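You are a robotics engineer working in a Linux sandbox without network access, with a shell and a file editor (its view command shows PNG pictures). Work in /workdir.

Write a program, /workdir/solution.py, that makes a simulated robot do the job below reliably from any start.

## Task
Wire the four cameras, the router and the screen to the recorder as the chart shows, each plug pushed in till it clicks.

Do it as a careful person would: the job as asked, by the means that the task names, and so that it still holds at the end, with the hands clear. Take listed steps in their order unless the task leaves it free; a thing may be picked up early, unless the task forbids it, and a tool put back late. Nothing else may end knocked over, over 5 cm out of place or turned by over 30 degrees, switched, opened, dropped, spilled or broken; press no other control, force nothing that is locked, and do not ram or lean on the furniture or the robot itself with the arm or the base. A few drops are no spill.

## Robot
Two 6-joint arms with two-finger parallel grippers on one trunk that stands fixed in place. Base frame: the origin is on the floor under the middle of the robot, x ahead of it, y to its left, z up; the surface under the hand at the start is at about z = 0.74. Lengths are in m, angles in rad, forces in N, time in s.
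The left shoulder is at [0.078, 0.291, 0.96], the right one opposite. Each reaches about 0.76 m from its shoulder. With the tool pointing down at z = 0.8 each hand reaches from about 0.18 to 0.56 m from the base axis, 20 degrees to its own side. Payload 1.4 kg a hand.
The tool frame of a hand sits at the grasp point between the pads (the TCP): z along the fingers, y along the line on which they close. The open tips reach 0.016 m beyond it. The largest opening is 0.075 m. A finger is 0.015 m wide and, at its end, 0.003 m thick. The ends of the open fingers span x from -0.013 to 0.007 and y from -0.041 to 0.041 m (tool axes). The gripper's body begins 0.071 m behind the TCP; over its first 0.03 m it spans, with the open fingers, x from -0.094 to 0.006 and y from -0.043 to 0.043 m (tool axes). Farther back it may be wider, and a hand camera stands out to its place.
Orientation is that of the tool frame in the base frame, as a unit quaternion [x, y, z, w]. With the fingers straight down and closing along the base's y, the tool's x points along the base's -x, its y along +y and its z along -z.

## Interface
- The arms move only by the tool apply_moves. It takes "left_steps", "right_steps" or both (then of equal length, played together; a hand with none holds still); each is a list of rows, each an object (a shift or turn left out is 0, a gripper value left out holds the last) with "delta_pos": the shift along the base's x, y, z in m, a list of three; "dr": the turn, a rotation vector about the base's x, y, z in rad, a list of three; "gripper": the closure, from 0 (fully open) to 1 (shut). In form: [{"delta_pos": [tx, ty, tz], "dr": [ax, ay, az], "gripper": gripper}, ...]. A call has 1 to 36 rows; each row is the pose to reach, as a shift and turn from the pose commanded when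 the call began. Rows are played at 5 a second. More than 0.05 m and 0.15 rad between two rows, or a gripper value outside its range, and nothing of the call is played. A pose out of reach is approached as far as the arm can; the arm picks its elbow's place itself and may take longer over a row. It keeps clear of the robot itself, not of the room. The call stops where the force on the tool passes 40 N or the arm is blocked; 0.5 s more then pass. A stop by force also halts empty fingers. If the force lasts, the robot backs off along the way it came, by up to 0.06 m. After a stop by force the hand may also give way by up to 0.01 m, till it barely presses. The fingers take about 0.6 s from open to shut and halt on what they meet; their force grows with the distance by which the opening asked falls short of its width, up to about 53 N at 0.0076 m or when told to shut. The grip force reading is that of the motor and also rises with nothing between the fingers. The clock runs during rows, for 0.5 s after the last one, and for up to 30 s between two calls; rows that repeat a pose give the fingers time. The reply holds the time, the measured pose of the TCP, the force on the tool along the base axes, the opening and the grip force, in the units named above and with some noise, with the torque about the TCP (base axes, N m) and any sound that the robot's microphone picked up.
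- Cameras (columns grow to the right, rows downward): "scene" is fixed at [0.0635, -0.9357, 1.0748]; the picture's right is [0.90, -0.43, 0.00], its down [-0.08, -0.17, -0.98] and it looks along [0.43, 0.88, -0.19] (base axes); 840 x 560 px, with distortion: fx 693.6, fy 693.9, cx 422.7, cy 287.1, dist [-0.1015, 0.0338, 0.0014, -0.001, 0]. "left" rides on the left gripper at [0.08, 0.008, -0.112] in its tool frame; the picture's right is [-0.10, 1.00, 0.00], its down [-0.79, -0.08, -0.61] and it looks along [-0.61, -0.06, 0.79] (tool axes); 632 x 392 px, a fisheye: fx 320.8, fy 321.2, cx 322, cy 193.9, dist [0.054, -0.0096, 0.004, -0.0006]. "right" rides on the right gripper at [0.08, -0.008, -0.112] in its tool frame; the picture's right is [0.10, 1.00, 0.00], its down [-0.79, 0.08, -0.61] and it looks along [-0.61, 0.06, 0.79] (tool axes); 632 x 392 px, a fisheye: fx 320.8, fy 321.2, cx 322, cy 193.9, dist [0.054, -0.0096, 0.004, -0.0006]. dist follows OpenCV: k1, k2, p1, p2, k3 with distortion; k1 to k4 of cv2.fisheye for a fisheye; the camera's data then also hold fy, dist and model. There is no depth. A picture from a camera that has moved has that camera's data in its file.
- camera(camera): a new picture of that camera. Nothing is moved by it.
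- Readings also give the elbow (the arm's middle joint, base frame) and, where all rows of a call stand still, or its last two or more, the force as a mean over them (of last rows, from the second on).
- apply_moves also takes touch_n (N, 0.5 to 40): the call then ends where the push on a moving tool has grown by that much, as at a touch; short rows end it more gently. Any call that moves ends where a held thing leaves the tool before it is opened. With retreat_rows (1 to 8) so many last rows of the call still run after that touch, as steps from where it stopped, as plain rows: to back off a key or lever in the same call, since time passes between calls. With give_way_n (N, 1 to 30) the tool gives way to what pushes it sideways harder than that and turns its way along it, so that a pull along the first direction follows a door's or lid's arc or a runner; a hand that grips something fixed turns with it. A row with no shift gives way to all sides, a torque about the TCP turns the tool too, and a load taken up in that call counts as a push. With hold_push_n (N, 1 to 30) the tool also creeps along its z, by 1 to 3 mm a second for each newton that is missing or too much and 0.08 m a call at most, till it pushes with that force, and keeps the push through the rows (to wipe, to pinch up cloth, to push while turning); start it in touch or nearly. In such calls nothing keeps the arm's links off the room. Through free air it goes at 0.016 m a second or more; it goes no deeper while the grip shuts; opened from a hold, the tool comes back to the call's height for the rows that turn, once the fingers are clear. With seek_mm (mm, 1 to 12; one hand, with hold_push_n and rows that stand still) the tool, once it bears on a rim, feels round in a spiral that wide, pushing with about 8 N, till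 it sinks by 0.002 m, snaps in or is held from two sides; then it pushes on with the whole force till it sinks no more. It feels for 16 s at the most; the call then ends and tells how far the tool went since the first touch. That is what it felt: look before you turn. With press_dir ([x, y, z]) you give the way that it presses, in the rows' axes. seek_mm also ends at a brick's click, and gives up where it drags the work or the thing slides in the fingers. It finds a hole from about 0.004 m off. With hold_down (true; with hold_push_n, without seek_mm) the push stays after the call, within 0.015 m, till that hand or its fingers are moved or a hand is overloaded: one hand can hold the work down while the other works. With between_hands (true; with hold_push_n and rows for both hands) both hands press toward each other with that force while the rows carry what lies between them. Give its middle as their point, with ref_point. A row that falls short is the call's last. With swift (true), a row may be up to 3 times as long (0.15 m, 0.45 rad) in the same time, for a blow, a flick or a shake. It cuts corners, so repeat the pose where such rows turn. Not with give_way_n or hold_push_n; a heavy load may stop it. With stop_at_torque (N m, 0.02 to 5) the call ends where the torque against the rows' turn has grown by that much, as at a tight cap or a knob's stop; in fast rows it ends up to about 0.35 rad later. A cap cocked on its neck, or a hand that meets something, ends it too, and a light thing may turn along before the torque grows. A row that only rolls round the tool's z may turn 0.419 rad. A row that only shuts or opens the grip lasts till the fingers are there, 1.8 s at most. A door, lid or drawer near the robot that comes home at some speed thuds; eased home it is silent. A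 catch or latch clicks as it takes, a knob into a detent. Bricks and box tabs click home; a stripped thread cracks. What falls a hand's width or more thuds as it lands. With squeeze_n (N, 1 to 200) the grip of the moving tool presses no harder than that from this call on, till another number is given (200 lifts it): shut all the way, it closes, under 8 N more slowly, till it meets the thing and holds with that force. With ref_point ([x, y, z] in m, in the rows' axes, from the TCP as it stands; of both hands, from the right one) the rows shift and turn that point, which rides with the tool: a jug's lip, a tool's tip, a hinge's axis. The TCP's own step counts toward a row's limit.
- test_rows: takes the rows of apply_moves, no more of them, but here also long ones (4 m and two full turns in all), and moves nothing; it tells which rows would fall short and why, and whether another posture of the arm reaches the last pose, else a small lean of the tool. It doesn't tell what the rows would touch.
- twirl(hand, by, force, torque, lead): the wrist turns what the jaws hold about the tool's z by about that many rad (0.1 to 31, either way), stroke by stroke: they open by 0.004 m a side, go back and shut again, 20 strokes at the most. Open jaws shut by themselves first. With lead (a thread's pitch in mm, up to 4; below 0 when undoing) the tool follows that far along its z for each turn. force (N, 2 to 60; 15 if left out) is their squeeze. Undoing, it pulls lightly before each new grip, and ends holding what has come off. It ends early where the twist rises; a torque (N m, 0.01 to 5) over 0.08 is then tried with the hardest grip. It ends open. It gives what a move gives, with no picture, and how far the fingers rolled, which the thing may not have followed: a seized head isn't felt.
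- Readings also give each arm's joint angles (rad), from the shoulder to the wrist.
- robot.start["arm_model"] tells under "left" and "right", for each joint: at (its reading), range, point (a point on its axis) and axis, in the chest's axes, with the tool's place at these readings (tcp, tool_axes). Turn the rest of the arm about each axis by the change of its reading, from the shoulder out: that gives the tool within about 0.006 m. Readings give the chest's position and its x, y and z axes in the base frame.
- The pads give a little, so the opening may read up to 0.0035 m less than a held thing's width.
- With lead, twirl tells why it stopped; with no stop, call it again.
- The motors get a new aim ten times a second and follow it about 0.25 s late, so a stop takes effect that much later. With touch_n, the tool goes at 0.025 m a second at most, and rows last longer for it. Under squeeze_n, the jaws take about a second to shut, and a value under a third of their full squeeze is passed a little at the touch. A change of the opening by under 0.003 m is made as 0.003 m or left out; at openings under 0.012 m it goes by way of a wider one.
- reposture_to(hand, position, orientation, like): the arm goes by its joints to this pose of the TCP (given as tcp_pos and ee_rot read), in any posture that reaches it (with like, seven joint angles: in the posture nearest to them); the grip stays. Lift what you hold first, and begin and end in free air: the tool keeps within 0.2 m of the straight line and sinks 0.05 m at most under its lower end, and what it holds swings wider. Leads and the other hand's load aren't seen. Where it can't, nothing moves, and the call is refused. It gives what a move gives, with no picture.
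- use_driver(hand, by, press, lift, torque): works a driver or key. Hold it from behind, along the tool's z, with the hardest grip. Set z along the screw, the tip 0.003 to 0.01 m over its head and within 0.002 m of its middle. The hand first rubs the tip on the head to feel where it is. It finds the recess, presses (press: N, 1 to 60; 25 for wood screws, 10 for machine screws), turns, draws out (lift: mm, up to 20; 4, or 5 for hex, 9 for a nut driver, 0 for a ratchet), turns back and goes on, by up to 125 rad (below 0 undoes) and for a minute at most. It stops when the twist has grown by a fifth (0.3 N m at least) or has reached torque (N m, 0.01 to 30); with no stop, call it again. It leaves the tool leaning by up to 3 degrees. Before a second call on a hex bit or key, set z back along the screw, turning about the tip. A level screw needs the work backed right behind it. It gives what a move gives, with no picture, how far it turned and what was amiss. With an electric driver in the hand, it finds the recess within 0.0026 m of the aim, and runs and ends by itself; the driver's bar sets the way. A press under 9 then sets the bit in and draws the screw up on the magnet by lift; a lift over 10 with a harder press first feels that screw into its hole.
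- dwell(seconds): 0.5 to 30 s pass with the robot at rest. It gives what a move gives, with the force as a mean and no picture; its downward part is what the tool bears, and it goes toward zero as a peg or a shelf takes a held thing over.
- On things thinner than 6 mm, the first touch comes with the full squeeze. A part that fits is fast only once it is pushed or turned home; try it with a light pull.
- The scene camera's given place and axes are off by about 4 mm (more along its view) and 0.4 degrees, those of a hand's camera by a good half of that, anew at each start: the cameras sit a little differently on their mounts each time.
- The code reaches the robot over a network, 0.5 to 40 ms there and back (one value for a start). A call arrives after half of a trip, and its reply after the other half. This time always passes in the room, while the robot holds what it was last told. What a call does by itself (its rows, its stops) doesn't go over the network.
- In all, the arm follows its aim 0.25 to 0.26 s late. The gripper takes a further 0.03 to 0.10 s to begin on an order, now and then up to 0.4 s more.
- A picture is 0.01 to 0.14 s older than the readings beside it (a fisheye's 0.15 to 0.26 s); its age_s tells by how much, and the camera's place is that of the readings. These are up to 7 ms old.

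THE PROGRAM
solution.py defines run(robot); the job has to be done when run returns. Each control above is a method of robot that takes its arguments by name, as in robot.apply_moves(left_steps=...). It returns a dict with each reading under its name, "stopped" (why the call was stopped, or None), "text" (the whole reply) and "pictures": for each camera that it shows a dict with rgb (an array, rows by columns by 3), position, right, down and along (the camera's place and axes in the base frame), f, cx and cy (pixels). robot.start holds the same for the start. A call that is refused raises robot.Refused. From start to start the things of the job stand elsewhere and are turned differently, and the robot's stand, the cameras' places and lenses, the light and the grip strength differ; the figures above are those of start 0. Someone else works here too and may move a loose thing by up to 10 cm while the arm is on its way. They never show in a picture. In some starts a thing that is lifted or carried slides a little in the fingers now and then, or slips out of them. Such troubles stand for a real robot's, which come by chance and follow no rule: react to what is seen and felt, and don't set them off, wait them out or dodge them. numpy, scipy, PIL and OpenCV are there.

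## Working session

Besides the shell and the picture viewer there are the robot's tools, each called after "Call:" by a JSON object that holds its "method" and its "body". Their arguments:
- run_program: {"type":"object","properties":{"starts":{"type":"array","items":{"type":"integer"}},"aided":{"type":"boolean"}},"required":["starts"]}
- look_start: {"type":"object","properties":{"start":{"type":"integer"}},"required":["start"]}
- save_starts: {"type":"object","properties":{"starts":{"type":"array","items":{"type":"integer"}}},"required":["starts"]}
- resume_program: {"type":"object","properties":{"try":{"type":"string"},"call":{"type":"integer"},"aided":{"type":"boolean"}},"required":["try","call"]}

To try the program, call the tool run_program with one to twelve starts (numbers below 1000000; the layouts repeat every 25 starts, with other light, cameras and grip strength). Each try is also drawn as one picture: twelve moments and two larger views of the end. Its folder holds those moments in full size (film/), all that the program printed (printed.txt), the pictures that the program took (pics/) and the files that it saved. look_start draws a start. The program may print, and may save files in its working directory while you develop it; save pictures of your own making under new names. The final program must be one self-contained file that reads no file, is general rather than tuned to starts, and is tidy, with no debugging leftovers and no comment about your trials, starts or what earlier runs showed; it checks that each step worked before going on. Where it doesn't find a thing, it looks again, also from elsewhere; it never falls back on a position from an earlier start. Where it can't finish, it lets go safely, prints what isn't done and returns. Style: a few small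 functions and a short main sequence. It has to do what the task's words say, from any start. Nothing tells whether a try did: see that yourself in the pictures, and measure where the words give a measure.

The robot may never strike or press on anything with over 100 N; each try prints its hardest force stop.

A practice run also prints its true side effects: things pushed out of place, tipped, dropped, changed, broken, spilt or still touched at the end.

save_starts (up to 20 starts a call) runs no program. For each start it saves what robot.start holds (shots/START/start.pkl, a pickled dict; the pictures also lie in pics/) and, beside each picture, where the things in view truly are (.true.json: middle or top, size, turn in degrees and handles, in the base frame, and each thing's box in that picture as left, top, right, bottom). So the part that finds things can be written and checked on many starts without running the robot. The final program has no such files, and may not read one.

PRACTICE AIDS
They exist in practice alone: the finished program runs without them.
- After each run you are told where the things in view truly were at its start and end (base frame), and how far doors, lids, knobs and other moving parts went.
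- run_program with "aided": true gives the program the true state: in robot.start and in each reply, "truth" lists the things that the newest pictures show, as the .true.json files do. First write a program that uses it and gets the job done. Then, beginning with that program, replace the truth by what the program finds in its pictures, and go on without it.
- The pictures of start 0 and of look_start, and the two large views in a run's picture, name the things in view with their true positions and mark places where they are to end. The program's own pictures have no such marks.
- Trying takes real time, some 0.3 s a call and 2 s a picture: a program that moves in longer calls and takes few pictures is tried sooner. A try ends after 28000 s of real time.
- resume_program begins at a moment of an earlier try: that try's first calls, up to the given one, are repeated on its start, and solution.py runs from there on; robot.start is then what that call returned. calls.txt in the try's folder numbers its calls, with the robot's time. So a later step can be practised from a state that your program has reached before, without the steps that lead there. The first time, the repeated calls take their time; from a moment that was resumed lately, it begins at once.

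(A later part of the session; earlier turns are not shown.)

```bash
cd /workdir && cat src/50_arm.py src/62_haul.py src/65_regrip.py
```

```text
# ---------------------------------------------------------------- moving an arm

class Setback(Exception):
    """A step did not work; the plug has to be looked for anew."""


def fell_short(reply):
    return bool(reply.get("stopped")) or "out of reach" in reply.get("text", "")


class Arm:
    """One arm, moved by true poses in the bench frame."""

    STIFFNESS = np.array([80, 80, 80, 10, 10, 10])         # N m for each rad that a motor lags its aim
    GIVE = np.array([.11, .11, .11, .022, .04, .02])       # how far a link yields for each rad of that lag
    SWAY = .021                                            # the same of the stand, for the wrist's lag
    BACKLASH = np.array([.002, 0, 0, 0, .001, .001])
    LAG = np.array([.0065, .017, .009, .002, .008, .008])  # how far friction holds a moving link back
    TRIM = np.array([.012, .015, .015, .03, .03, .03])     # the most that one move corrects the aim by
    MOST_LAG = .47                                         # beyond this the arm counts as blocked

    def __init__(self, robot, side):
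        self.robot, self.side = robot, side
        self.sign = 1 if side == "left" else -1
        self.model = ArmModel(robot.start, side)
        self.aim = self.motors = self.model.q
        self.slack = np.zeros(6)
        self.clicks = self.pops = 0
        self.read(robot.start)

    def read(self, reply):
        motors = np.array(reply[self.side + "_joint angles"])[JOINTS]
        position, J = slopes(lambda angles: self.model.read_tool(angles).p, motors)
        motors += J.T @ np.linalg.solve(J @ J.T + .02 * np.eye(3), reply[self.side + "_tcp_pos"] - position)
        if fell_short(reply):
            self.aim = motors
        self.slack = np.clip(self.slack + motors - self.motors, -self.BACKLASH, self.BACKLASH)
        self.motors, self.lag, self.clock = motors, self.aim - motors, reply["t"]
        self.model.moved_to(motors - self.slack - self.GIVE * self.lag, -self.SWAY * self.lag[3])
        self.opening, self.squeeze = reply[self.side + "_width"], reply[self.side + "_grasp_force"]
        self.clicks += any(sound in str(reply.get("heard")) for sound in ("snap", "click"))
        self.pops += "pop" in str(reply.get("heard"))

    @property
    def tool(self):
        return self.model.tool(self.model.q)

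    @property
    def shoulder(self):
        return (self.model.bench().inverse() * Pose(self.model.points[0])).spot

    def leeway(self, tool):
        return self.model.leeway(self.model.solve(tool))

    def leeway_above(self, tool):
        """The lesser leeway of this pose and of the one aloft over it."""
        leeway = self.leeway(tool)
        return min(leeway, self.leeway(self.aloft(tool))) if leeway > 0 else leeway

    def angles(self, tool):
        """The joint angles for a pose near the present one."""
        q = self.model.solve(tool, self.model.q)
        if q is None:
            raise Setback("the arm does not reach")
        return q

    def aloft(self, tool):
        """The nearest pose above and before this one from which the hand can travel freely."""
        tool = Pose((min(tool.p[0], -.08), tool.p[1], max(tool.p[2], .085)), tool.R)
        tool = tool.shifted(x=-max(0, tool(hand_points(WIDE_OPEN))[:, 0].max() + .005))
        balls = self.model.BALLS
        before, above = ((self.model.bench() * tool)(balls[:, :3])[:, ::2] - self.model.STAND_EDGE).T
        reach = (balls[:, 3] + .015) ** 2 - np.maximum(before, 0) ** 2
        return tool.shifted(z=np.max(np.sqrt(abs(reach)) - above, where=reach > 0, initial=0))

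    def picture(self):
        picture = self.robot.camera(camera=self.side)["pictures"][self.side]
        return View(picture, self.model.camera(), self.model.mount(), self.opening)

    def look(self):
        view = self.picture()
        self.model.learn(view)
        return view

    def rows(self, a, b):
        """Poses from one set of joint angles to another, each no farther from the last than a row may be."""
        end = self.model.read_tool(b)
        step = self.model.read_tool(a).step_to(end)
        if np.linalg.norm(step[:3]) < .049 and np.linalg.norm(step[3:]) < .145:
            return [end]
        return self.rows(a, (a + b) / 2) + self.rows((a + b) / 2, b)

    def play(self, aims, opening=None):
        """Send the motors through these joint angles; tell whether nothing stopped them."""
        poses = [self.model.read_tool(self.aim)]
        for a, b in zip([self.aim] + aims, aims):
            poses += self.rows(a, b)
        grip = {} if opening is None else {"gripper": float(np.clip(1 - opening / WIDE_OPEN, 0, 1))}
        for first in range(0, len(poses) - 1, 36):
            start, *later = poses[first:first + 37]
            rows = [{"delta_pos": (pose.p - start.p).tolist(), "dr": turn_vector(pose.R @ start.R.T).tolist(), **grip}
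                    for pose in later]
            reply = self.robot.apply_moves(**{self.side + "_steps": rows})
            if fell_short(reply):
                break
        self.aim = aims[-1]
        self.read(reply)
        return not fell_short(reply)

    def set_fingers(self, opening):
        any(self.play([self.aim] * 3, opening) for _ in range(2))

    def aims_for(self, angles):
        """Aims that lead the joints through these angles by as much as friction holds them back."""
        side, aims = np.clip((self.aim - self.model.q) / self.LAG, -1, 1), []
        for a, b in zip([self.model.q] + angles, angles):
            side = np.clip(side + (b - a) / .0015, -1, 1)
            aims.append(b + side * self.LAG)
        return aims

    def follow(self, angles, opening=None, free=True):
        """Go through these joint angles; what is left over after a move in free air corrects the next."""
        arrived = self.play(self.aims_for(angles + angles[-1:]), opening)
        if arrived and free:
            self.aim = self.aim + .8 * np.clip(self.model.q - angles[-1], -self.TRIM, self.TRIM)
        return arrived

    def glide(self, angles, opening=None, free=True):
        """Go from the first of these joint angles through the others, easing into the last."""
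        end, before = angles[-1], angles[-2:][0]
        return self.follow(angles[1:-1] + [end + share * (before - end) for share in (.4, .1, 0)], opening, free)

    def trace(self, q, path, stride=.035):
        """Joint angles from q along straight lines through these poses, and whether they get to the last."""
        angles, last = [q], self.model.tool(q)
        for goal in path:
            step = last.step_to(goal)
            count = int(max(np.linalg.norm(step[:3]) / stride, np.linalg.norm(step[3:]) / .11) + .95)
            for share in np.linspace(0, 1, max(count, goal is path[-1]) + 1)[1:]:
                q = self.model.solve(last.nudged(step * share), angles[-1])
                if self.model.leeway(q) > .02:
                    angles.append(q)
                elif q is not None and self.model.body_gap(q) < min(0, self.model.body_gap(angles[0])) - .002:
                    return angles, False
            last = goal
        return angles, q is angles[-1]

    def move(self, *path, stride=.035, free=True):
        """Go through these poses in straight lines, as far as the arm can; tell whether it got there."""
        angles, reached = self.trace(self.model.q, path, stride)
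        return self.glide(angles, free=free) and reached

    def route(self, path):
        """Joint angles that lead over everything on the table to the path's first pose and along it, or None."""
        model, start, end = self.model, self.aloft(self.tool), self.aloft(path[0])
        up, over = (Pose((*low.p[:2], high.p[2]), low.R) for low, high in ((self.tool, start), (path[0], end)))
        there = model.solve(end)
        if model.leeway(there) < .03:
            return None
        (leaving, _), (arriving, reached) = self.trace(model.q, (up, start)), self.trace(there, (over, *path))
        count = int(max(abs(there - leaving[-1]).max() / .12, np.linalg.norm(end.p - start.p) / .035))
        crossing = [model.solve(self.aloft(model.tool(q)), q) for q in np.linspace(leaving[-1], there, count + 2)[1:-1]]
        angles = leaving + [q for q in crossing if model.leeway(q) > .02] + arriving
        return [a for a, b in zip(angles, angles[1:]) if abs(a - b).max() > .001] + angles[-1:] if reached else None

    def travel(self, *path, opening=None):
        """Go over everything to the path's first pose and along it; tell whether the hand got there."""
        angles = self.route(path)
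        return bool(angles) and self.glide(angles, opening)

    def park(self):
        any(self.travel(parked(self), opening=.05) for _ in range(3))

    def creep(self, goal, run_up):
        """Come to a pose finely: every joint ends on a slow, steady turn."""
        q = self.angles(goal)
        run = q - self.angles(goal.shifted(*run_up))
        run = np.copysign(np.maximum(abs(run), .016), run)
        self.follow([q - share * run for share in np.r_[1, np.linspace(1, 0, 8)]])

    def strain(self, point):
        """How far the aims have to lead for this point of the tool to push along x with one newton."""
        lag = slopes(lambda q: self.model.tool(q)(point), self.model.q)[1][0] / self.STIFFNESS
        return lag * (1 + self.GIVE) - self.SWAY * lag[3] * np.eye(6)[1]

    def push(self, poses, point, first, last):
        """Go through these poses, pushing along x at this point with a force that runs from first to last."""
        strain = self.strain(point)
        forces = np.minimum(np.linspace(first, last, len(poses) + 1)[1:], self.MOST_LAG / abs(strain).max())
        aims = self.aims_for([self.angles(pose) for pose in poses])
        return self.play([aim + force * strain for aim, force in zip(aims, forces)])


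# ---------------------------------------------------------------- keeping clear

# Boxes (lowest and highest corner) round the devices, the cameras' heads, the screen, the aerials and the chart.
FIXTURES = [((0, -.43, 0), (.3, .41, .075)), ((.013, .26, 0), (.3, .395, .165)), ((.013, -.415, 0), (.3, -.28, .165)),
            ((.043, -.275, 0), (.3, -.14, .182)), ((.057, .165, 0), (.3, .24, .133)), ((.128, -.43, 0), (.3, .41, .45))]


def finger_front(z):
    """The x of a finger's sloping front edge, in the tool frame."""
    return np.interp(-z, (-.016, 0, .035, .057), (-.004, -.013, -.048, -.094))


@lru_cache(None)
def hand_points(opening):
    """Points all over the fingers, the gripper's body and its camera, in the tool frame."""
    points = list(product(np.linspace(-.094, .006, 7), np.linspace(-.043, .043, 7), (-.071, -.101)))
    points += product((-.075, -.045, -.015), (-.03, 0, .03), (-.13, -.16, -.2))
    points += product((.068, .085, .1), (-.022, 0, .022), (-.102, -.118, -.134))
    for z in np.linspace(.016, -.064, 11):
        thickness = np.interp(-z, (-.016, .056), (.003, .026))
        for share, side, outer in product(np.linspace(0, 1, 6), (-1, 1), (0, 1)):
            y = side * (opening / 2 + outer * thickness * (1 - .6 * share))
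            points.append((.006 + share * (finger_front(z) - .006), y, z))
    return np.array(points)


class Cell:
    """Both arms, the sockets that they have filled or begun to fill, and where the loose plugs were last seen."""

    def __init__(self, robot):
        self.arms = [Arm(robot, side) for side in ("left", "right")]
        self.busy = None
        self.filled, self.begun = set(), set()
        self.pops_at_click = {}
        self.last_seen, self.astray = {}, set()
        self.views, self.sightings = [], []

    @property
    def pops(self):
        """How often a plug was heard to come out."""
        return sum(arm.pops for arm in self.arms)

    def from_base(self, x):
        """The x in the bench frame of what is this far ahead of the robot's middle."""
        return x - self.arms[0].model.bench().p[0]

    @property
    def near_limit(self):
        """The x where the table ends, or where the robot's stand keeps the hands off it."""
        return max(TABLE_EDGE + .005, self.from_base(.21))

    def overhang(self, spot):
        """How far this spot lies in under the cords that hang out of sockets."""
        return max([0] + [.11 - abs(spot - 1j * SOCKET_Y[socket]) for socket in self.filled])

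    def anchors(self, colour):
        """Where the cord of this lead leaves its plugs that are home."""
        return [complex(-.04, SOCKET_Y[socket]) for socket in CHART[colour] if socket in self.filled]

    def clearance(self, tool, opening):
        """The least distance from the hand to the devices and to the plugs in them."""
        plugs = [((-.042, SOCKET_Y[name] - .01, .038), (0, SOCKET_Y[name] + .01, .052)) for name in self.filled]
        boxes = np.array(FIXTURES + plugs)
        points = tool(hand_points(round(opening, 3)))[:, None]
        return np.maximum(boxes[:, 0] - points, points - boxes[:, 1]).max(axis=2).min()

    def travel(self, arm, *path, opening=None):
        """Let an arm travel, with the other out of its way."""
        if self.busy is not arm and arm.route(path):
            self.park()
            self.busy = arm
        return self.busy is arm and arm.travel(*path, opening=opening)

    def look_from(self, arm, pose, opening=WIDE_OPEN):
        """Add the view from this pose to the present views; tell whether the hand got there."""
        arrived = self.travel(arm, arm.aloft(pose), opening=opening)
        if arrived:
            self.views.append(arm.look())
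        return arrived

    def park(self):
        """Take the arm that has been working out of the other's way."""
        if self.busy:
            self.busy.park()
        self.busy = None


def parked(arm):
    """A pose where a hand is clear of everything."""
    return arm.model.bench().inverse() * tool_pose((.3, arm.sign * .42, .97), arm.sign * .3, .2)


def find_devices(cell, arm):
    """Let an arm find the row of devices and learn its own errors; tell whether it did."""
    for x, y, tilt in ((.31, .16, .7), (.28, .1, .8), (.33, .22, .6), (.26, .2, .9)):
        arm.move(arm.model.bench().inverse() * tool_pose((x, arm.sign * y - .05, .93), 0, tilt))
        if arm.model.find_bench(arm.picture()):
            cell.busy = arm
            for x, y, yaw, tilt in ((-.14, .1, -.8, .6), (-.2, .05, 0, .3), (-.14, .22, .5, .6)):
                cell.look_from(arm, tool_pose((x, arm.sign * y, .13), arm.sign * yaw, tilt))
            cell.park()
            return True
    return False


# ---------------------------------------------------------------- moving a whole lead

HALF_LEAD = .25  # from the middle of a lead to its plugs


def find_middle(cell, job):
    """The spot of a loose lead that is farthest from its plugs, and the direction in which these lie from it."""
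    sightings = survey(cell, job)
    if not sightings:
        raise Setback("its plugs are not in sight")
    x, y, _ = sightings[0].lying((-.2, 0, 0))
    cell.look_from(job.hand, tool_pose((max(x - .05, cell.from_base(.3)), y, .14), 0, .3))
    spots = lead_spots(cell, [job.colour])
    plugs = np.array([sighting.pose.spot for sighting in sightings])
    distances = abs(spots[:, None] - plugs).min(axis=1)
    if not any(abs(distances - .2) < .08):
        raise Setback("its middle is not in sight")
    middle = spots[(distances * (distances < .28)).argmax()]
    return middle, np.angle(plugs.mean() - middle)


def dangling(arm, yaw, places):
    """Poses at these spots and heights, turned as near to this yaw as the arm allows; high ones lean outward."""
    poses = [tool_pose(flat(spot, z), np.angle(spot - arm.shoulder), .15 + 1.6 * z) for spot, z in places]
    roll = wrap(tool_yaw(poses[-1]) - yaw)
    paths = ([pose * level((0, 0, 0), np.clip(roll, -most, most)) for pose in poses] for most in (1.7, 1.3, .8))
    return next(filter(arm.route, paths), poses)


def open_spot(cell, job, arms):
    """A bare spot of the table before the recorder, within the reach of these arms."""
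    spots = (np.arange(-.24, -.135, .01) + 1j * np.arange(-.1, .2, .01)[:, None]).ravel()
    cost = 10 * excess(.07, elbow_room(cell, job, spots)) + abs(spots + .2)
    cost += 10 * excess(cell.from_base(.29), spots.real)
    cost += 10 * sum(excess(abs(spots - arm.shoulder), .48) for arm in arms)
    return spots[cost.argmin()]


def take_middle(cell, job):
    """Shut the fingers on a loose lead near its middle; returns the hold and the direction of its plugs."""
    middle, heading = find_middle(cell, job)
    halves = [plug_beyond(cell, job, middle, HALF_LEAD - .026, [middle + side * np.exp(1j * heading)])
              for side in (1j, -1j)]
    costs = [min([place[0] for place in places_to_grip(cell, job, half)], default=np.inf) for half in halves]
    return take(cell, job, halves[np.argmin(costs)]), heading


def haul(cell, job, side):
    """Lift a loose lead by its middle till it hangs free, and lay it on top of the others, middle to this side.

    The arm of that side lays the plugs in a bare spot; the other arm lays the middle there.
    """
    arm = job.hand
    held, heading = take_middle(cell, job)
    end = open_spot(cell, job, [arm]) + 1j * side * HALF_LEAD if arm.sign == side else open_spot(cell, job, cell.arms)
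    yaw, height = tool_yaw(arm.tool), min(held.grasp.behind + .05, .36)
    out = complex(max(-.17, cell.from_base(.3)), arm.tool.p[1] - .1 * np.sin(heading))
    if not carry(cell, held, *dangling(arm, yaw, [(out, .1), (out, height)]), leg=1):
        raise Setback("the lead could not be lifted")
    if arm.opening < .001:
        raise Setback("the lead slipped out of the fingers")
    arc = [(HALF_LEAD, height), (HALF_LEAD - .02, .25), (.15, .21), (.06, .13), (.015, .06), (0, .025)]
    yaw -= side * np.pi / 2 + heading
    if not carry(cell, held, *dangling(arm, yaw, [(end - 1j * side * y, z) for y, z in arc])):
        raise Setback("the lead could not be laid where it should")
    let_go(arm)
    cell.last_seen[job.colour] = end - 1j * side * HALF_LEAD




# ---------------------------------------------------------------- taking a plug anew, with the other hand's help

LOOSE = .036  # an opening in which a plug can be turned


def end_on(helper, roll, back=0.):
    """The helper's tool in the frame of a plug whose nose it holds; without roll it holds the narrow sides."""
    return Pose(R=turn([roll * helper.sign, 0, 0])) * tool_pose((.032 + back, 0, 0), np.pi, np.pi / 2)


def meeting_place(cell, held, helper):
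    """A pose for the plug, near where it lay, in which both hands reach it with room to spare; or None."""
    arm = held.arm
    across = turn([0, 0, helper.sign * np.pi / 2]) @ turn([0, -.4, 0])
    plugs = [arm.model.bench().inverse() * Pose((x, arm.sign * y, .87), across)
             for x in (.31, .35, .39) for y in (-.1, -.05, 0, .05, .1, .15)]
    grips = [(arm, held.grip), (arm, grip_on())]
    grips += [(helper, end_on(helper, roll, back)) for roll in (0, np.pi / 2) for back in (0, .06)]
    for plug in sorted(plugs, key=lambda plug: abs(plug.spot - held.taken_from.spot)):
        if all(cell.clearance(plug * grip, LOOSE) > .02 and hand.leeway(plug * grip) > .2 for hand, grip in grips):
            return plug
    return None


def hold_nose(helper, plug, roll):
    """Let the helper take the nose of a plug in this pose; tell whether it has it."""
    far, near, round_tip, goal = (plug * end_on(helper, roll, back) for back in (.06, .03, .005, 0))
    if not helper.travel(far, near, opening=LOOSE):
        return False
    helper.look()
    helper.creep(round_tip, near.p - round_tip.p)
    helper.set_fingers(.02)
    helper.move(goal, free=False)
    helper.set_fingers(0)
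    return helper.opening > .002


def grip_anew(held, plug):
    """Shut the fingers on a plug that the helper holds in about this pose."""
    arm = held.arm
    view = arm.look()
    camera = arm.model.camera()
    seen, plainness = see_held([view], held.job.colour, camera.inverse() * plug, .008)
    goal = Pose(camera(seen.p) if plainness > .3 else plug.p, plug.R) * grip_on()
    arm.creep(goal, -.008 * goal.R[:, 2])
    arm.set_fingers(0)
    held.grasp = Grasp(arm, LOOSE)
    held.sits_at(grip_on().inverse())


def regrip(cell, held):
    """Have the other hand hold the plug and roll it flat, to take it better; tell whether that was done."""
    arm, helper = held.arm, cell.arms[held.arm.sign > 0]
    place = nose_is_free(held.grip) and meeting_place(cell, held, helper)
    if not (place and carry(cell, held, place * held.grip)):
        return False
    held.check()
    arm.look()
    plug = arm.tool * held.grip.inverse()
    try:
        if not hold_nose(helper, plug, np.pi / 2 if held.lies_flat() or held.on_edge() else np.pi / 4):
            return False
        arm.set_fingers(LOOSE)
        arm.move(plug * grip_on())
        likely = 0 if helper.opening > 2 * held.shape.nose_top + .001 else np.pi / 2
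        for roll in (likely, np.pi / 2 - likely, likely, np.pi / 4):
            arm.set_fingers(LOOSE)
            helper.move(plug * end_on(helper, roll))
            grip_anew(held, plug)
            if held.lies_flat():
                return True
        held.check()
        return False
    finally:
        helper.set_fingers(.026)
        helper.move(helper.tool * Pose((0, 0, -.06)))
        helper.park()
```

```bash
cd /workdir && cat src/60_pick.py
```

```text
# ---------------------------------------------------------------- finding a plug

@dataclass
class Job:
    """A socket, the colour of the lead that belongs in it, and how the attempts at it have gone."""
    colour: str
    socket: str
    attempts: int = 0
    tugs: int = 0          # how often its cord has drawn taut
    laid: bool = False     # whether its plug has been laid down to be taken anew
    in_vain: tuple = ()    # the parts, body or cord, that the last attempts gripped in vain
    hand: Arm = None       # the arm that has to take the lead, where it matters

    @property
    def shape(self):
        return shape_of(self.colour)

    @property
    def other_colours(self):
        return set(CHART) - {self.colour}

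    def seen_empty(self, view):
        mouth = [(0, SOCKET_Y[self.socket], SOCKET_Z)]
        hidden = self.colour != "black" and sample(likeness(view, self.colour), view.pixels(mouth))[0] > .5
        return not hidden and any(np.allclose(mark, mouth) for mark in view.marks)

    def plug_at(self, depth):
        """The pose of a plug whose nose is this deep in the socket."""
        return Pose((depth - self.shape.nose - self.shape.half[0], SOCKET_Y[self.socket], SOCKET_Z))

    def whims(self):
        """Numbers that spread more widely with each attempt, to -1 and 1, so that other ways get their turn."""
        chance, spread = np.random.default_rng(self.attempts), np.clip(.25 * (self.attempts - 1), 0, 1)
        while True:
            yield chance.uniform(-spread, spread)


def lead_spots(cell, colours, unseen=0.):
    """The spots of the table on which leads of these colours lie."""
    spots = np.arange(cell.near_limit, -.02, .003) + 1j * np.arange(-.54, .54, .003)[:, None]
    return spots[covered(cell.views, colours, flat(spots, .003), unseen) > .45]


def plug_beyond(cell, job, end, hidden, anchors):
    """The sighting of a plug as it would lie if its cord, coming from the anchors, ran straight on from this end."""
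    spots = lead_spots(cell, [job.colour])
    detour = sum(abs(spots - anchor) for anchor in anchors)
    heading = np.angle(end - spots[(abs(abs(spots - end) - .025) + .2 * detour).argmin()])
    plug = level(flat(end + (.026 + hidden) * np.exp(1j * heading), LYING_Z), heading)
    return Sighting(plug, 0., cell.views[-1], hidden)


def cord_end(cell, job):
    """Where the lead's cord runs farthest back over the table, as the sighting of a plug somewhere beyond."""
    spots, anchors = lead_spots(cell, [job.colour]), cell.anchors(job.colour)
    if not len(spots):
        raise Setback("the lead is not in sight")
    end = spots[(spots * np.exp(1.5j * next(job.whims()))).real.argmin()]
    hidden = sum(excess(CORD_LENGTH - .026, abs(end - anchor)) for anchor in anchors)
    return plug_beyond(cell, job, end, min(hidden, .19) if end.real > cell.near_limit + .04 else hidden, anchors)


def survey(cell, job):
    """Look over the table, from one place after another, till the loose plugs of the lead are seen."""
    wanted, goal = len(set(CHART[job.colour]) - cell.filled - cell.begun), SOCKET_Y[job.socket]
    likely = cell.last_seen[job.colour]
    spots = sorted(product((-.17, -.24, -.31), (-.32, -.19, -.06, .06, .19, .32)),
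                   key=lambda spot: np.hypot(2 * (spot[0] + .06 - likely.real), spot[1] - likely.imag))
    sightings, cell.views = [], []
    for (x, y), whim in zip(spots, job.whims()):
        arm = cell.arms[bool(y + goal / 3 + .1 * (cell.busy.sign if cell.busy else 0) < 0)]
        farther = excess(cell.from_base(.3), x)
        if cell.look_from(arm, tool_pose((x + farther, y, .14), .4 * whim, max(.3 - 4 * farther, -.2))):
            sightings = distinct(sightings + spot_plugs(cell.views[-1], job.colour))
        if sum(s.quality > .7 for s in sightings) >= wanted or (sightings and len(cell.views) > 3 + job.attempts):
            break
    cell.sightings = sightings[:wanted]
    return cell.sightings


def find_plug(cell, job):
    """Of the lead's loose plugs, the one that was laid ready or else reaches the socket without looping the lead."""
    sightings = survey(cell, job)
    if not sightings and not any(map(job.seen_empty, cell.views)) and job.attempts % 2:
        cell.begun.add(job.socket)
        raise Setback("the plug may be standing in its socket")
    if not sightings:
        return cord_end(cell, job)
    if job.laid:
        return min(sightings, key=lambda s: abs(s.pose.spot - cell.last_seen[job.colour]))
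    forward = sum(s.pose.R[:, 0] for s in sightings)
    from_right = sorted(sightings, key=lambda s: np.cross(forward, s.pose.p)[2])
    return from_right[-1] if job.socket == max(CHART[job.colour], key=SOCKET_Y.get) else from_right[0]


# ---------------------------------------------------------------- taking a plug

PAD = np.array([0, 0, .012])  # the spot between the fingertips that holds a plug's middle
TILTS = (.76, .68, .58, .45, .25, 0, -.3)


@lru_cache(None)
def grip_on(yaw=0., tilt=TILTS[0]):
    """The tool in the frame of the place that it grips."""
    return tool_pose((0, 0, 0), yaw, tilt) * Pose(-PAD)


def can_plug_in(cell, arm, grip, job, margin):
    """Whether this arm, with its tool placed so on the plug, can bring the plug home."""
    along, _, above = grip(PAD)
    if not (abs(along) < .0075 and -.0065 < above < .0045 and .3 < grip.R[0, 2] < .785 and grip.R[1, 1] > 0):
        return False
    home, before = (job.plug_at(depth) * grip for depth in (job.shape.nose, -.05))
    return cell.clearance(home, .026) > margin and min(arm.leeway(home), arm.leeway(arm.aloft(before))) > .1


def nose_is_free(grip):
    """Whether this grip leaves room for the other hand to take the plug's nose."""
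    x, _, z = grip.inverse()((.021, 0, .021))  # where the other hand's open fingertip comes
    on_body = np.linalg.norm(grip(PAD)) < .018
    return on_body and x < finger_front(z) - .003 and grip.R[0, 2] > -.12 and grip.R[1, 1] > 0


def reaches_socket(cell, arm, job):
    return can_plug_in(cell, arm, grip_on(), job, 0)


def arm_for(cell, job):
    """The arm that reaches the socket; of two, the one that is at work."""
    return max(cell.arms, key=lambda arm: (reaches_socket(cell, arm, job), arm is cell.busy))


@dataclass
class Grasp:
    arm: Arm
    opening: float
    yaw: float = 0.
    tilt: float = TILTS[0]
    place: Pose = Pose()  # where the fingers shut, in the plug's frame
    behind: float = 0.    # how far along the cord that is; zero on the plug's body
    direct: bool = False  # whether the plug can go on to its socket without being laid down
    lean: float = 0.      # roll and yaw of the hand against the lying plug, to keep off the devices;
    twist: float = 0.     # the plug comes round to the fingers as they shut

    @property
    def grip(self):
        return grip_on(self.yaw, self.tilt)

    @property
    def part(self):
        return "cord" if self.behind else "body"

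    @property
    def trails(self):
        """Whether the plug is too far along the cord to be lifted, so that it can only be dragged."""
        return self.behind > .2

    @property
    def hoist(self):
        """How high the hand has to be for the plug to hang free."""
        return .04 if self.trails else max(.025, .8 * self.behind)

    def tool(self, plug, above=0., ahead=0.):
        """The tool at the lying plug, or this far back along its way in and forward along the lead."""
        leaning = plug * self.place * level((ahead, 0, 0), self.twist) * Pose(R=turn([self.lean, 0, 0]))
        tool, up = leaning * self.grip, leaning.R[:, 2]
        sunk = max(0, -tool(hand_points(round(self.opening, 3)))[:, 2].min())
        return tool.shifted(*(above + sunk / up[2]) * up)


def hazard(cell, job, place, width, opening):
    """How much lies where the fingertips would come down, and of other leads that they would catch between them."""
    along, across = np.linspace(-.008, .008, 9), np.arange(width / 2 + .004, opening / 2 + .006, .0015)
    beside = place([(x, side * y, .0035 - place.p[2]) for x in along for y in across for side in (-1, 1)])
    hanging = np.linspace(0, np.interp(place.p[0], (-.14, -.05), (.003, .03)) * bool(cell.filled), 3)
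    swept = np.linspace(-.6, .6, 15) * opening if width < .01 else (-width / 3, 0, width / 3)
    between = place(list(product(1.4 * along, swept, .4 * width + hanging)))
    return .08 * covered(cell.views, CHART, beside).sum() \
        + min(9, .62 * covered(cell.views, job.other_colours, between).sum())


def places_to_grip(cell, job, sighting):
    """Cost, opening, place and distance behind the plug for grips on its body, and on its cord to pull it clear."""
    body = 2 * job.shape.half[1]
    places = [(2 + 15 * length + 25 * (.042 - opening) + 100 * cell.overhang((sighting.lying * place).spot),
               place, length, .007, opening)
              for place, length in cord_places(cell.views, job.colour, sighting) for opening in (.042, .022)]
    if sighting.quality:
        places += [((along / .008) ** 2 + 40 * (.018 - gap), Pose((along, 0, 0)), 0, body, body + gap)
                   for along in (0, -.004, .004, -.009, .009) for gap in (.018, .012, .008)]
    return [(cost + hazard(cell, job, sighting.lying * place, width, opening), opening, place, length)
            for cost, place, length, width, opening in places]


def grasps(cell, job, sighting):
    """Ways to take the plug, with their costs."""
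    whims = job.whims()
    leans = dict(body=(0, -.15, .15, -.35, .35), cord=(0, -.25, .25, -.55, .55))
    twists = dict(body=(0, -.15, .15, -.3, .3), cord=(0, -.5, .5))
    stances = {part: [(4 * abs(lean) + 2 * abs(twist) + .5 * next(whims), lean, twist)
                      for lean, twist in product(leans[part], twists[part])] for part in twists}
    able = [arm for arm in cell.arms if reaches_socket(cell, arm, job)]
    for cost, opening, place, length in places_to_grip(cell, job, sighting):
        cost += next(whims)
        for arm, yaw, tilt in product([job.hand] if job.hand else cell.arms, (0, np.pi), TILTS):
            plain = Grasp(arm, opening, yaw, tilt, place, length)
            ready = can_plug_in(cell, arm, place * plain.grip, job, .004)
            plain.direct = ready or (arm in able and nose_is_free(place.shifted(.002, 0, -.003) * plain.grip))
            effort = 2 * abs(tilt - .7) if ready else (3 if plain.direct else 5) + 2 * abs(tilt - .25) + yaw / 4
            effort += 10 * job.in_vain.count(plain.part) + .3 * (arm is not cell.busy)
            effort += 60 * plain.trails * excess(abs((sighting.lying * place).spot - arm.shoulder), .4)
            for awkward, lean, twist in stances[plain.part]:
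                wider = opening + .01 * abs(twist)
                yield cost + effort + awkward, replace(plain, opening=wider, lean=lean, twist=twist)


def best_grasp(cell, job, sighting):
    """The plainest way to take the plug for which there is room and reach, or None."""
    plug, best, least, hopeless = sighting.lying, None, np.inf, set()
    for cost, grasp in sorted(grasps(cell, job, sighting), key=lambda pair: pair[0]):
        arm = grasp.arm
        kind = arm, grasp.yaw, grasp.tilt, grasp.lean, grasp.twist, round(grasp.behind / .03)
        if cost > least or kind in hopeless:
            continue
        room = min(cell.clearance(grasp.tool(plug, above), grasp.opening) for above in (0, .03, .06))
        leeway = arm.leeway_above(grasp.tool(plug)) if room > .003 else 1
        cost += 8 * excess(.2, leeway) + 100 * excess(.007, room)
        if room < -.008 or leeway < .06:
            hopeless.add(kind)
        elif room > .003 and cost < least:
            best, least = grasp, cost
    return best


def look_closely(cell, job, sighting):
    """See the plug again from right above it; returns that sighting and the way to take the plug."""
    grasp = best_grasp(cell, job, sighting)
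    if grasp is None:
        sighting = cord_end(cell, job)
        grasp = best_grasp(cell, job, sighting)
    if grasp is None:
        raise Setback("no hand can get at the plug")
    plug = sighting.lying
    above = tool_pose((*(plug * grasp.place).p[:2], .09), tool_yaw(grasp.tool(plug)), .25)
    if not any(cell.look_from(grasp.arm, pose, .06) for pose in (above, grasp.tool(plug))):
        raise Setback("the way to the plug is barred")
    again = [s for s in spot_plugs(cell.views[-1], job.colour, plug.p) if abs(s.pose.spot - plug.spot) < .018]
    closer = (again + [sighting])[0]
    better = best_grasp(cell, job, closer)
    return (closer, better) if better else (sighting, grasp)


def look_last(arm, job, sighting):
    """From just above the plug, see that it is still there; returns its pose, tipped if its cord lifts its rear."""
    view, plug = arm.look(), sighting.lying
    spine = view.pixels(plug([(x, 0, 0) for x in np.linspace(-.012, .012, 9)]))
    if sample(likeness(view, job.colour), spine).mean() < .2:
        raise Setback("the plug is not where it was seen")
    fit, found = fit_plug([sighting.view, view], job.colour, plug, (.004, .004, .002, .04, .1, .1), (5, 3, 2))
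    pitch = np.clip(-fit.R[2, 0] - .05, 0, .12)
    return level(fit.p, fit.heading) * Pose(R=turn([0, pitch, 0])) if found > .45 else plug


def set_down(grasp, plug):
    """Lower the hand round the plug till the fingertips just touch the table."""
    arm, plug = grasp.arm, plug.shifted(z=-.003)
    goal = replace(grasp, opening=.008 if grasp.behind else grasp.opening).tool(plug, -.001)
    arm.move(grasp.tool(plug, .012), goal, stride=.005, free=False)
    miss = goal.p - arm.tool.p
    if np.linalg.norm(miss) > .002:
        arm.move(goal.shifted(*np.clip(miss, -.003, .003)), free=False)


def take(cell, job, sighting):
    """Shut the fingers on the plug or its cord."""
    cell.last_seen[job.colour] = sighting.pose.spot
    sighting, grasp = look_closely(cell, job, sighting)
    arm, plug = grasp.arm, sighting.lying
    job.in_vain += (grasp.part,)
    if not cell.travel(arm, grasp.tool(plug, .06), grasp.tool(plug, .025), opening=grasp.opening):
        raise Setback("the way to the plug is barred")
    if grasp.part == "body":
        plug = look_last(arm, job, sighting)
    set_down(grasp, plug)
    between = Pose(arm.tool.inverse()(plug(grasp.place.p)) * (1, 0, 1), grasp.grip.R.T)
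    arm.set_fingers(0)
    held = Held(job, grasp, plug, between * grasp.place.inverse())
    if not (held.gripped() if grasp.part == "body" else .001 < arm.opening < .009):
        raise Setback("the fingers did not close on the lead alone")
    return held


def lift(cell, held):
    """Raise a plug off the table; by its cord, it is first drawn back from under what lies on it."""
    grasp, plug = held.grasp, held.taken_from
    pulls = (np.clip(grasp.hoist, .05, .1), .05) if grasp.part == "cord" else ()
    ways = [[grasp.tool(plug, above, -pull) for above in (.012, .04)] for pull in pulls]
    free = [way for way in ways if all(cell.clearance(tool, .01) > .005 for tool in way)]
    held.arm.move(*(free[0] if free else [grasp.tool(plug, .04)]), stride=.015)
    if held.taut():
        raise Setback("a cord holds the plug down")


class Held:
    """A plug between the fingers, and where it sits there."""

    def __init__(self, job, grasp, taken_from, in_tool):
        self.job, self.grasp, self.taken_from = job, grasp, taken_from
        self.arm, self.shape, self.views = grasp.arm, job.shape, []
        self.retreat = grasp.tool(taken_from, .01)
        self.sits_at(in_tool)

    def sits_at(self, in_tool):
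        self.in_camera = self.as_gripped = self.arm.model.mount().inverse() * in_tool

    @property
    def grip(self):
        return (self.arm.model.mount() * self.in_camera).inverse()

    @property
    def nose(self):
        """The tip of the nose in the tool frame."""
        return self.grip.inverse()((self.shape.half[0] + self.shape.nose, 0, 0))

    @property
    def nose_error(self):
        """Where the tip of the nose is, from the middle of the socket's mouth."""
        return self.arm.tool(self.nose) - (0, SOCKET_Y[self.job.socket], SOCKET_Z)

    @property
    def depth(self):
        return self.nose_error[0]

    def tool_at(self, depth, aside=0., up=0.):
        """The tool's pose that puts the nose so before or into the socket."""
        return self.job.plug_at(depth).shifted(0, aside, up) * self.grip

    def gripped(self):
        return self.arm.squeeze > 15 and .0095 < self.arm.opening < 2 * self.shape.half[1] + .004

    def check(self):
        if not self.gripped():
            raise Setback("the plug slipped out of the fingers")

    def taut(self):
        """Whether the cord holds the hand back; each time that it does, it may be pulled a little harder."""
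        taut = abs(self.arm.lag * (2.2, 2.2, 2.2, 1, 1, 1)).max() > min(.14 + .04 * self.job.tugs, .3)
        self.job.tugs += taut
        return taut

    def lies_flat(self):
        return abs(self.arm.opening + .001 - 2 * self.shape.half[1]) < .0014

    def on_edge(self):
        return self.gripped() and self.arm.opening < 2 * self.shape.half[2] + .0005

    def measure(self):
        """See where the plug sits in the fingers; tell whether it was seen well."""
        plug, plainness = see_held(self.views, self.job.colour, self.as_gripped)
        seen = plainness > .35 and self.as_gripped.step_to(plug)[4] > -.25
        self.in_camera = plug if seen else self.as_gripped
        return seen

    def move_on(self, length):
        """Take the plug to sit this much farther forward, on the same line of sight."""
        sight_line = unit(self.in_camera.p)
        shift = sight_line * length / (sight_line @ self.in_camera.R[:, 0])
        self.as_gripped = self.as_gripped.shifted(*shift)
        self.in_camera = refine_held(self.views, self.job.colour, self.in_camera.shifted(*shift))

    def slip(self, view):
        """How far the plug's rear has moved in the fingers since it was measured."""
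        moves, _, scores = rear_fits([view], self.job.colour, self.in_camera, .009, [0])
        return moves[(scores - .06 * (np.linalg.norm(moves, axis=1) > .002)).argmax()]


# ---------------------------------------------------------------- carrying a plug and laying it down

def carry(cell, held, *path, leg=3):
    """Travel with a plug in short legs, and back again if a cord draws taut; tell whether it got there."""
    arm = held.arm
    angles = arm.route(path) or []
    for first in range(0, len(angles) - 1, leg):
        if not arm.glide(angles[first:first + leg + 1], free=first + leg + 1 >= len(angles)):
            raise Setback("the hand is caught")
        if held.taut():
            cell.travel(arm, held.retreat)
            raise Setback("a cord holds the plug back")
    return bool(angles)


def elbow_room(cell, job, spots, more=()):
    """How far these spots are from other leads, from cords that hang out of sockets, from the unseen and from more."""
    taken = lead_spots(cell, job.other_colours, unseen=1.)
    hanging = [complex(x, SOCKET_Y[name]) for name in cell.filled for x in np.arange(-.11, 0, .005)]
    return cKDTree(flat(np.r_[taken, hanging, more, 0j], 0)).query(flat(spots, 0))[0]


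def places_to_lay(cell, held):
    """Poses for a plug, best first: in the open, toward its socket, and handy for the arm that takes it next."""
    job, grasp, was, taker = held.job, held.grasp, cell.last_seen[held.job.colour], arm_for(cell, held.job)
    grid = np.meshgrid(np.arange(-.25, -.075, .012), np.arange(-.35, .351, .0125), np.arange(-3, 3.1, .3))
    x, y, yaw = (values.ravel() for values in grid)
    spot = x + 1j * y
    hand = spot - grasp.behind * np.exp(1j * yaw)
    twin = [(s.lying * Pose((-back, 0, 0))).spot for s in cell.sightings for back in (0, .03, .06)
            if abs(s.pose.spot - held.taken_from.spot) > .014]
    room = elbow_room(cell, job, spot[:, None] + np.outer(np.exp(1j * yaw), (-.03, -.015, 0, .015)), twin).min(axis=1)
    cost = 150 * excess(.04, room) + 25 * excess(.05, abs(spot - was)) + 4 * abs(spot - was)
    cost += 3 * abs(spot - complex(-.14, SOCKET_Y[job.socket] + .1 * next(job.whims())))
    cost += .6 * abs(wrap(yaw - held.taken_from.heading))
    cost += 3 * excess(abs(wrap(yaw - np.angle(spot - taker.shoulder))), .5)
    cost += 40 * excess(cell.from_base(.35), x)
    cost += 60 * excess(abs(spot - taker.shoulder), .44) + 60 * excess(abs(hand - held.arm.shoulder), .44)
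    cost += 30 * grasp.trails * abs(wrap(yaw - np.angle(was - spot))) + 300 * excess(abs(hand.real + .18), .11)
    for anchor in cell.anchors(job.colour):
        cost += 80 * excess(abs(hand - anchor), max(abs(held.retreat.spot - anchor), .22 if grasp.behind else .36))
        cost += 300 * excess(np.hypot(abs(hand - anchor), grasp.hoist - SOCKET_Z), CORD_LENGTH - grasp.behind)
    return (level((x[k], y[k], LYING_Z + .002), yaw[k]) for k in np.argsort(cost))


def way_down(cell, held):
    """Poses of the tool that lay the plug in a good place; one that was gripped on edge is rolled flat."""
    arm, grasp, barred = held.arm, held.grasp, Counter()
    roll = held.on_edge() * (-1.) ** held.job.attempts
    for plug, lean in product(places_to_lay(cell, held), (roll, -roll) if roll else (0,)):
        barred[plug.heading, lean] += 1
        if barred[plug.heading, lean] > 20 and barred[plug.heading, lean] % 15:
            continue
        laying = Grasp(arm, .03, grasp.yaw, min(grasp.tilt, .58), Pose((-grasp.behind, 0, 0)), lean=lean)
        way = [laying.tool(plug, 0, ahead).shifted(z=z)
               for ahead, z in ((.04 if grasp.behind else -.03, grasp.hoist), (0, .015), (0, 0))]
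        if all(cell.clearance(tool, .03) > .01 and arm.leeway_above(tool) > .1 for tool in way[::2]) and arm.route(way):
            return way
    raise Setback("there is no place to lay the plug")


def let_go(arm):
    arm.set_fingers(arm.opening + .012 if arm.opening > .009 else .034)
    arm.move(arm.tool.shifted(z=.035), stride=.012)


def lay_down(cell, held):
    """Lay the plug down where it can be taken better, after a look at that place."""
    arm = held.arm
    carry(cell, held, arm.aloft(way_down(cell, held)[0]))
    cell.views.append(arm.look())
    *way, end = way_down(cell, held)
    if not (carry(cell, held, *way) and arm.move(end, stride=.006, free=False)):
        raise Setback("the plug could not be laid where it should")
    let_go(arm)
    cell.last_seen[held.job.colour] = end.spot + held.grasp.behind * np.exp(1j * (tool_yaw(end) - held.grasp.yaw))
    held.job.laid = True
```

```bash
cd /workdir && cat all.sh sm.sh seg.sh; ls runs | tail -15; ls runs/037_start188
```

```text
#!/bin/sh
for d in runs/$1_*; do r=$(basename $d); echo "--- $r $(tail -1 $d/out.txt)"; ./sm.sh $r | grep -v -E "^[^|]*\|[^|]* OK( \|)*$" | cut -c1-${2:-420}; done
#!/bin/sh
# sm.sh run : one line per connect
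awk '/=====/{if(l)print l; l=$0; sub(/\{\}.*/,"",l); sub(/=====/,"",l); g=""} /grasp/{g=$0; sub(/.*grasp /,"",g); sub(/ leeway.*/,"",g); gsub(/ +/," ",g); sub(/ l-?[0-9].*/,"",g); gsub(/\. /," ",g); gsub(/\.\]/,"]",g); sub(/ at /,"",g)} /\] shut/{l=l" |"g; g=""} /PLUGGED/{l=l" OK"} /REPRESSED/{l=l" re OK"} /REGRIP True/{l=l" R"} /REGRIP False/{l=l" r-"} /SHELTERED/{l=l" S"} /FAILED/{l=l" F"} /\] laid/{l=l" L"} /lead to/{s=$0; sub(/.*: /,"",s); if(g){l=l" |"g; g=""}; n=split(s,w," "); l=l" !"w[n-1]"_"w[n]} END{print l}' runs/$1/out.txt
#!/bin/sh
# seg.sh run first last [exclude]: raw log lines between call numbers
awk -v a=$2 -v b=$3 '/^\[/{n=substr($0,2,4)+0} n>=a && n<=b' runs/$1/out.txt | grep -v -E "trace error${4:+|$4}" | sed 's/  */ /g' | cut -c1-150
036_start172
036_start173
036_start174
037_start177
037_start183
037_start185
037_start186
037_start188
037_start190
037_start191
037_start193
037_start195
037_start197
037_start198
037_start199
calls.pkl
calls.txt
dbg
film
film.png
out.txt
pics
printed.txt
solution.py
state_106.pkl
state_145.pkl
state_20.pkl
state_202.pkl
state_246.pkl
state_290.pkl
state_332.pkl
state_369.pkl
state_442.pkl
state_506.pkl
state_550.pkl
state_616.pkl
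state_65.pkl
state_659.pkl
views
```

```bash
cd /workdir && for s in 188 193 198; do echo == $s; grep -n -i "snap\|click\|pop" runs/037_start$s/out.txt | cut -c1-160; grep -n "press_again\|surely" runs/037_start$s/out.txt | cut -c1-160 | head -30; done
```

```text
== 188
63:   [#62 t=109.3] {'heard': 'snap'}
88:   [#103 t=165.6] {'heard': 'snap'}
111:   [#142 t=223.5] {'heard': 'snap'}
148:   [#199 t=306.8] {'heard': 'snap'}
177:   [#243 t=367.9] {'heard': 'snap'}
203:   [#287 t=430.8] {'heard': 'snap'}
231:   [#329 t=493.1] {'heard': 'snap'}
255:   [#366 t=544.0] {'heard': 'snap'}
314:   [#503 t=767.5] {'heard': 'snap'}
342:   [#547 t=830.3] {'heard': 'snap'}
394:   [#656 t=993.8] {'heard': 'snap'}
== 193
61:   [#56 t=100.5] {'heard': 'snap'}
91:   [#110 t=174.8] {'heard': 'snap'}
116:   [#152 t=236.4] {'heard': 'snap'}
180:   [#249 t=369.2] {'heard': 'snap'}
206:   [#288 t=421.7] {'heard': 'snap'}
230:   [#328 t=479.6] {'heard': 'snap'}
254:   [#364 t=529.6] {'heard': 'snap'}
304:   [#469 t=695.3] {'heard': 'snap'}
328:   [#510 t=753.0] {'heard': 'snap'}
442:   [#712 t=1071.5] {'heard': 'snap'}
474:   [#775 t=1168.4] {'heard': 'snap'}
== 198
61:   [#58 t=100.7] {'heard': 'snap'}
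86:   [#97 t=154.5] {'heard': 'snap'}
110:   [#134 t=209.4] {'heard': 'snap'}
137:   [#178 t=269.1] {'heard': 'snap'}
161:   [#217 t=322.4] {'heard': 'snap'}
186:   [#255 t=374.7] {'heard': 'snap'}
216:   [#301 t=442.4] {'heard': 'snap'}
240:   [#338 t=493.7] {'heard': 'snap'}
301:   [#461 t=685.5] {'heard': 'snap'}
386:   [#623 t=928.3] {'heard': 'snap'}
411:   [#663 t=984.7] {'heard': 'snap'}
```

```bash
cd /workdir && for s in 188 193 198; do echo == $s; grep -n "heard\|=====\|PLUGGED\|REPRESSED" runs/037_start$s/out.txt | cut -c1-90 | head -70 | awk '{printf "%s ; ", $0} END{print ""}' | sed 's/  */ /g'; done
```

```text
== 188
41:[ 20 39.4] ===== 0 ('white', 'ROUTER') {} resume at 20 ; 63: [#62 t=109.3] {'heard': 'snap'} ; 68:[ 66 113.9] PLUGGED ROUTER ; 69:[ 66 113.9] ===== 1 ('white', 'NET') {} resume at 65 ; 88: [#103 t=165.6] {'heard': 'snap'} ; 93:[ 107 170.2] PLUGGED NET ; 94:[ 107 170.2] ===== 2 ('black', 'MONITOR') {} resume at 106 ; 111: [#142 t=223.5] {'heard': 'snap'} ; 116:[ 146 228.1] PLUGGED MONITOR ; 117:[ 146 228.1] ===== 3 ('black', 'SCREEN') {} resume at 145 ; 148: [#199 t=306.8] {'heard': 'snap'} ; 153:[ 203 311.4] PLUGGED SCREEN ; 154:[ 203 311.4] ===== 4 ('green', 'PORCH') {} resume at 202 ; 177: [#243 t=367.9] {'heard': 'snap'} ; 182:[ 247 372.5] PLUGGED PORCH ; 183:[ 247 372.5] ===== 5 ('green', '3') {} resume at 246 ; 203: [#287 t=430.8] {'heard': 'snap'} ; 208:[ 291 435.3] PLUGGED 3 ; 209:[ 291 435.3] ===== 6 ('blue', 'GATE') {} resume at 290 ; 231: [#329 t=493.1] {'heard': 'snap'} ; 236:[ 333 497.7] PLUGGED GATE ; 237:[ 333 497.7] ===== 7 ('blue', '1') {} resume at 332 ; 255: [#366 t=544.0] {'heard': 'snap'} ; 260:[ 370 548.6] PLUGGED 1 ; 261:[ 370 548.6] ===== 8 ('yellow', 'ACROSS') {} resume at 369 ; 287:[ 442 673.9] ===== 9 ('yellow',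 'YARD') {} resume at 442 ; 314: [#503 t=767.5] {'heard': 'snap'} ; 319:[ 507 771.9] PLUGGED YARD ; 320:[ 507 771.9] ===== 10 ('yellow', '2') {} resume at 506 ; 342: [#547 t=830.3] {'heard': 'snap'} ; 347:[ 551 834.9] PLUGGED 2 ; 348:[ 551 834.9] ===== 11 ('red', 'ACROSS') {} resume at 550 ; 373:[ 616 940.0] ===== 12 ('red', 'JETTY') {} resume at 616 ; 394: [#656 t=993.8] {'heard': 'snap'} ; 399:[ 660 998.4] PLUGGED JETTY ; 400:[ 660 998.4] ===== 13 ('red', '4') {} resume at 659 ; 433:[ 711 1068.1] PLUGGED 4 ; 
== 193
41:[ 20 39.8] ===== 0 ('white', 'ROUTER') {} resume at 20 ; 61: [#56 t=100.5] {'heard': 'snap'} ; 66:[ 60 105.1] PLUGGED ROUTER ; 67:[ 60 105.1] ===== 1 ('white', 'NET') {} resume at 59 ; 91: [#110 t=174.8] {'heard': 'snap'} ; 96:[ 114 179.5] PLUGGED NET ; 97:[ 114 179.5] ===== 2 ('black', 'MONITOR') {} resume at 113 ; 116: [#152 t=236.4] {'heard': 'snap'} ; 121:[ 156 241.0] PLUGGED MONITOR ; 122:[ 156 241.0] ===== 3 ('black', 'SCREEN') {} resume at 155 ; 158:[ 212 319.1] REPRESSED SCREEN True ; 159:[ 212 319.1] ===== 4 ('green', 'PORCH') {} resume at 211 ; 180: [#249 t=369.2] {'heard': 'snap'} ; 185:[ 253 373.8] PLUGGED PORCH ; 186:[ 253 373.8] ===== 5 ('green', '3') {} resume at 252 ; 206: [#288 t=421.7] {'heard': 'snap'} ; 211:[ 292 426.9] PLUGGED 3 ; 212:[ 292 426.9] ===== 6 ('blue', 'GATE') {} resume at 291 ; 230: [#328 t=479.6] {'heard': 'snap'} ; 235:[ 332 484.1] PLUGGED GATE ; 236:[ 332 484.1] ===== 7 ('blue', '1') {} resume at 331 ; 254: [#364 t=529.6] {'heard': 'snap'} ; 259:[ 368 534.2] PLUGGED 1 ; 260:[ 368 534.2] ===== 8 ('yellow', 'ACROSS') {} resume at 367 ; 285:[ 433 644.6] ===== 9 ('yellow', 'YARD') {} resume at 433 ; 304: [#469 t=695.3] {'heard': 'snap'} ; 309:[ 473 699.9] PLUGGED YARD ; 310:[ 473 699.9] ===== 10 ('yellow', '2') {} resume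 at 472 ; 328: [#510 t=753.0] {'heard': 'snap'} ; 333:[ 514 757.6] PLUGGED 2 ; 334:[ 514 757.6] ===== 11 ('red', 'ACROSS') {} resume at 513 ; 414:[ 648 973.5] ===== 12 ('red', 'JETTY') {} resume at 648 ; 442: [#712 t=1071.5] {'heard': 'snap'} ; 447:[ 716 1076.1] PLUGGED JETTY ; 448:[ 716 1076.1] ===== 13 ('red', '4') {} resume at 715 ; 474: [#775 t=1168.4] {'heard': 'snap'} ; 479:[ 779 1173.0] PLUGGED 4 ; 493:[ 797 1199.0] ===== 14 ('black', 'SCREEN') {} resume at 796 ; 501:[ 809 1217.8] REPRESSED SCREEN True ; 
== 198
41:[ 20 39.0] ===== 0 ('white', 'ROUTER') {} resume at 20 ; 61: [#58 t=100.7] {'heard': 'snap'} ; 66:[ 62 105.3] PLUGGED ROUTER ; 67:[ 62 105.3] ===== 1 ('white', 'NET') {} resume at 61 ; 86: [#97 t=154.5] {'heard': 'snap'} ; 91:[ 101 159.5] PLUGGED NET ; 92:[ 101 159.5] ===== 2 ('black', 'MONITOR') {} resume at 100 ; 110: [#134 t=209.4] {'heard': 'snap'} ; 115:[ 138 214.0] PLUGGED MONITOR ; 116:[ 138 214.0] ===== 3 ('black', 'SCREEN') {} resume at 137 ; 137: [#178 t=269.1] {'heard': 'snap'} ; 142:[ 182 273.8] PLUGGED SCREEN ; 143:[ 182 273.8] ===== 4 ('green', 'PORCH') {} resume at 181 ; 161: [#217 t=322.4] {'heard': 'snap'} ; 166:[ 221 327.5] PLUGGED PORCH ; 167:[ 221 327.5] ===== 5 ('green', '3') {} resume at 220 ; 186: [#255 t=374.7] {'heard': 'snap'} ; 191:[ 259 379.5] PLUGGED 3 ; 192:[ 259 379.5] ===== 6 ('blue', 'GATE') {} resume at 258 ; 216: [#301 t=442.4] {'heard': 'snap'} ; 221:[ 305 447.1] PLUGGED GATE ; 222:[ 305 447.1] ===== 7 ('blue', '1') {} resume at 304 ; 240: [#338 t=493.7] {'heard': 'snap'} ; 245:[ 342 498.3] PLUGGED 1 ; 246:[ 342 498.3] ===== 8 ('yellow', 'ACROSS') {} resume at 341 ; 278:[ 418 625.2] ===== 9 ('yellow', 'YARD') {} resume at 418 ; 301: [#461 t=685.5] {'heard': 'snap'} ; 306:[ 465 690.3] PLUGGED YARD ; 307:[ 465 690.3] =====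 10 ('yellow', '2') {} resume at 464 ; 339:[ 516 761.8] PLUGGED 2 ; 340:[ 516 761.8] ===== 11 ('red', 'ACROSS') {} resume at 515 ; 368:[ 589 880.4] ===== 12 ('red', 'JETTY') {} resume at 589 ; 386: [#623 t=928.3] {'heard': 'snap'} ; 391:[ 627 933.0] PLUGGED JETTY ; 392:[ 627 933.0] ===== 13 ('red', '4') {} resume at 626 ; 411: [#663 t=984.7] {'heard': 'snap'} ; 416:[ 667 989.7] PLUGGED 4 ; 430:[ 685 1016.1] ===== 14 ('yellow', '2') {} resume at 684 ; 438:[ 697 1035.8] REPRESSED 2 True ; 
```

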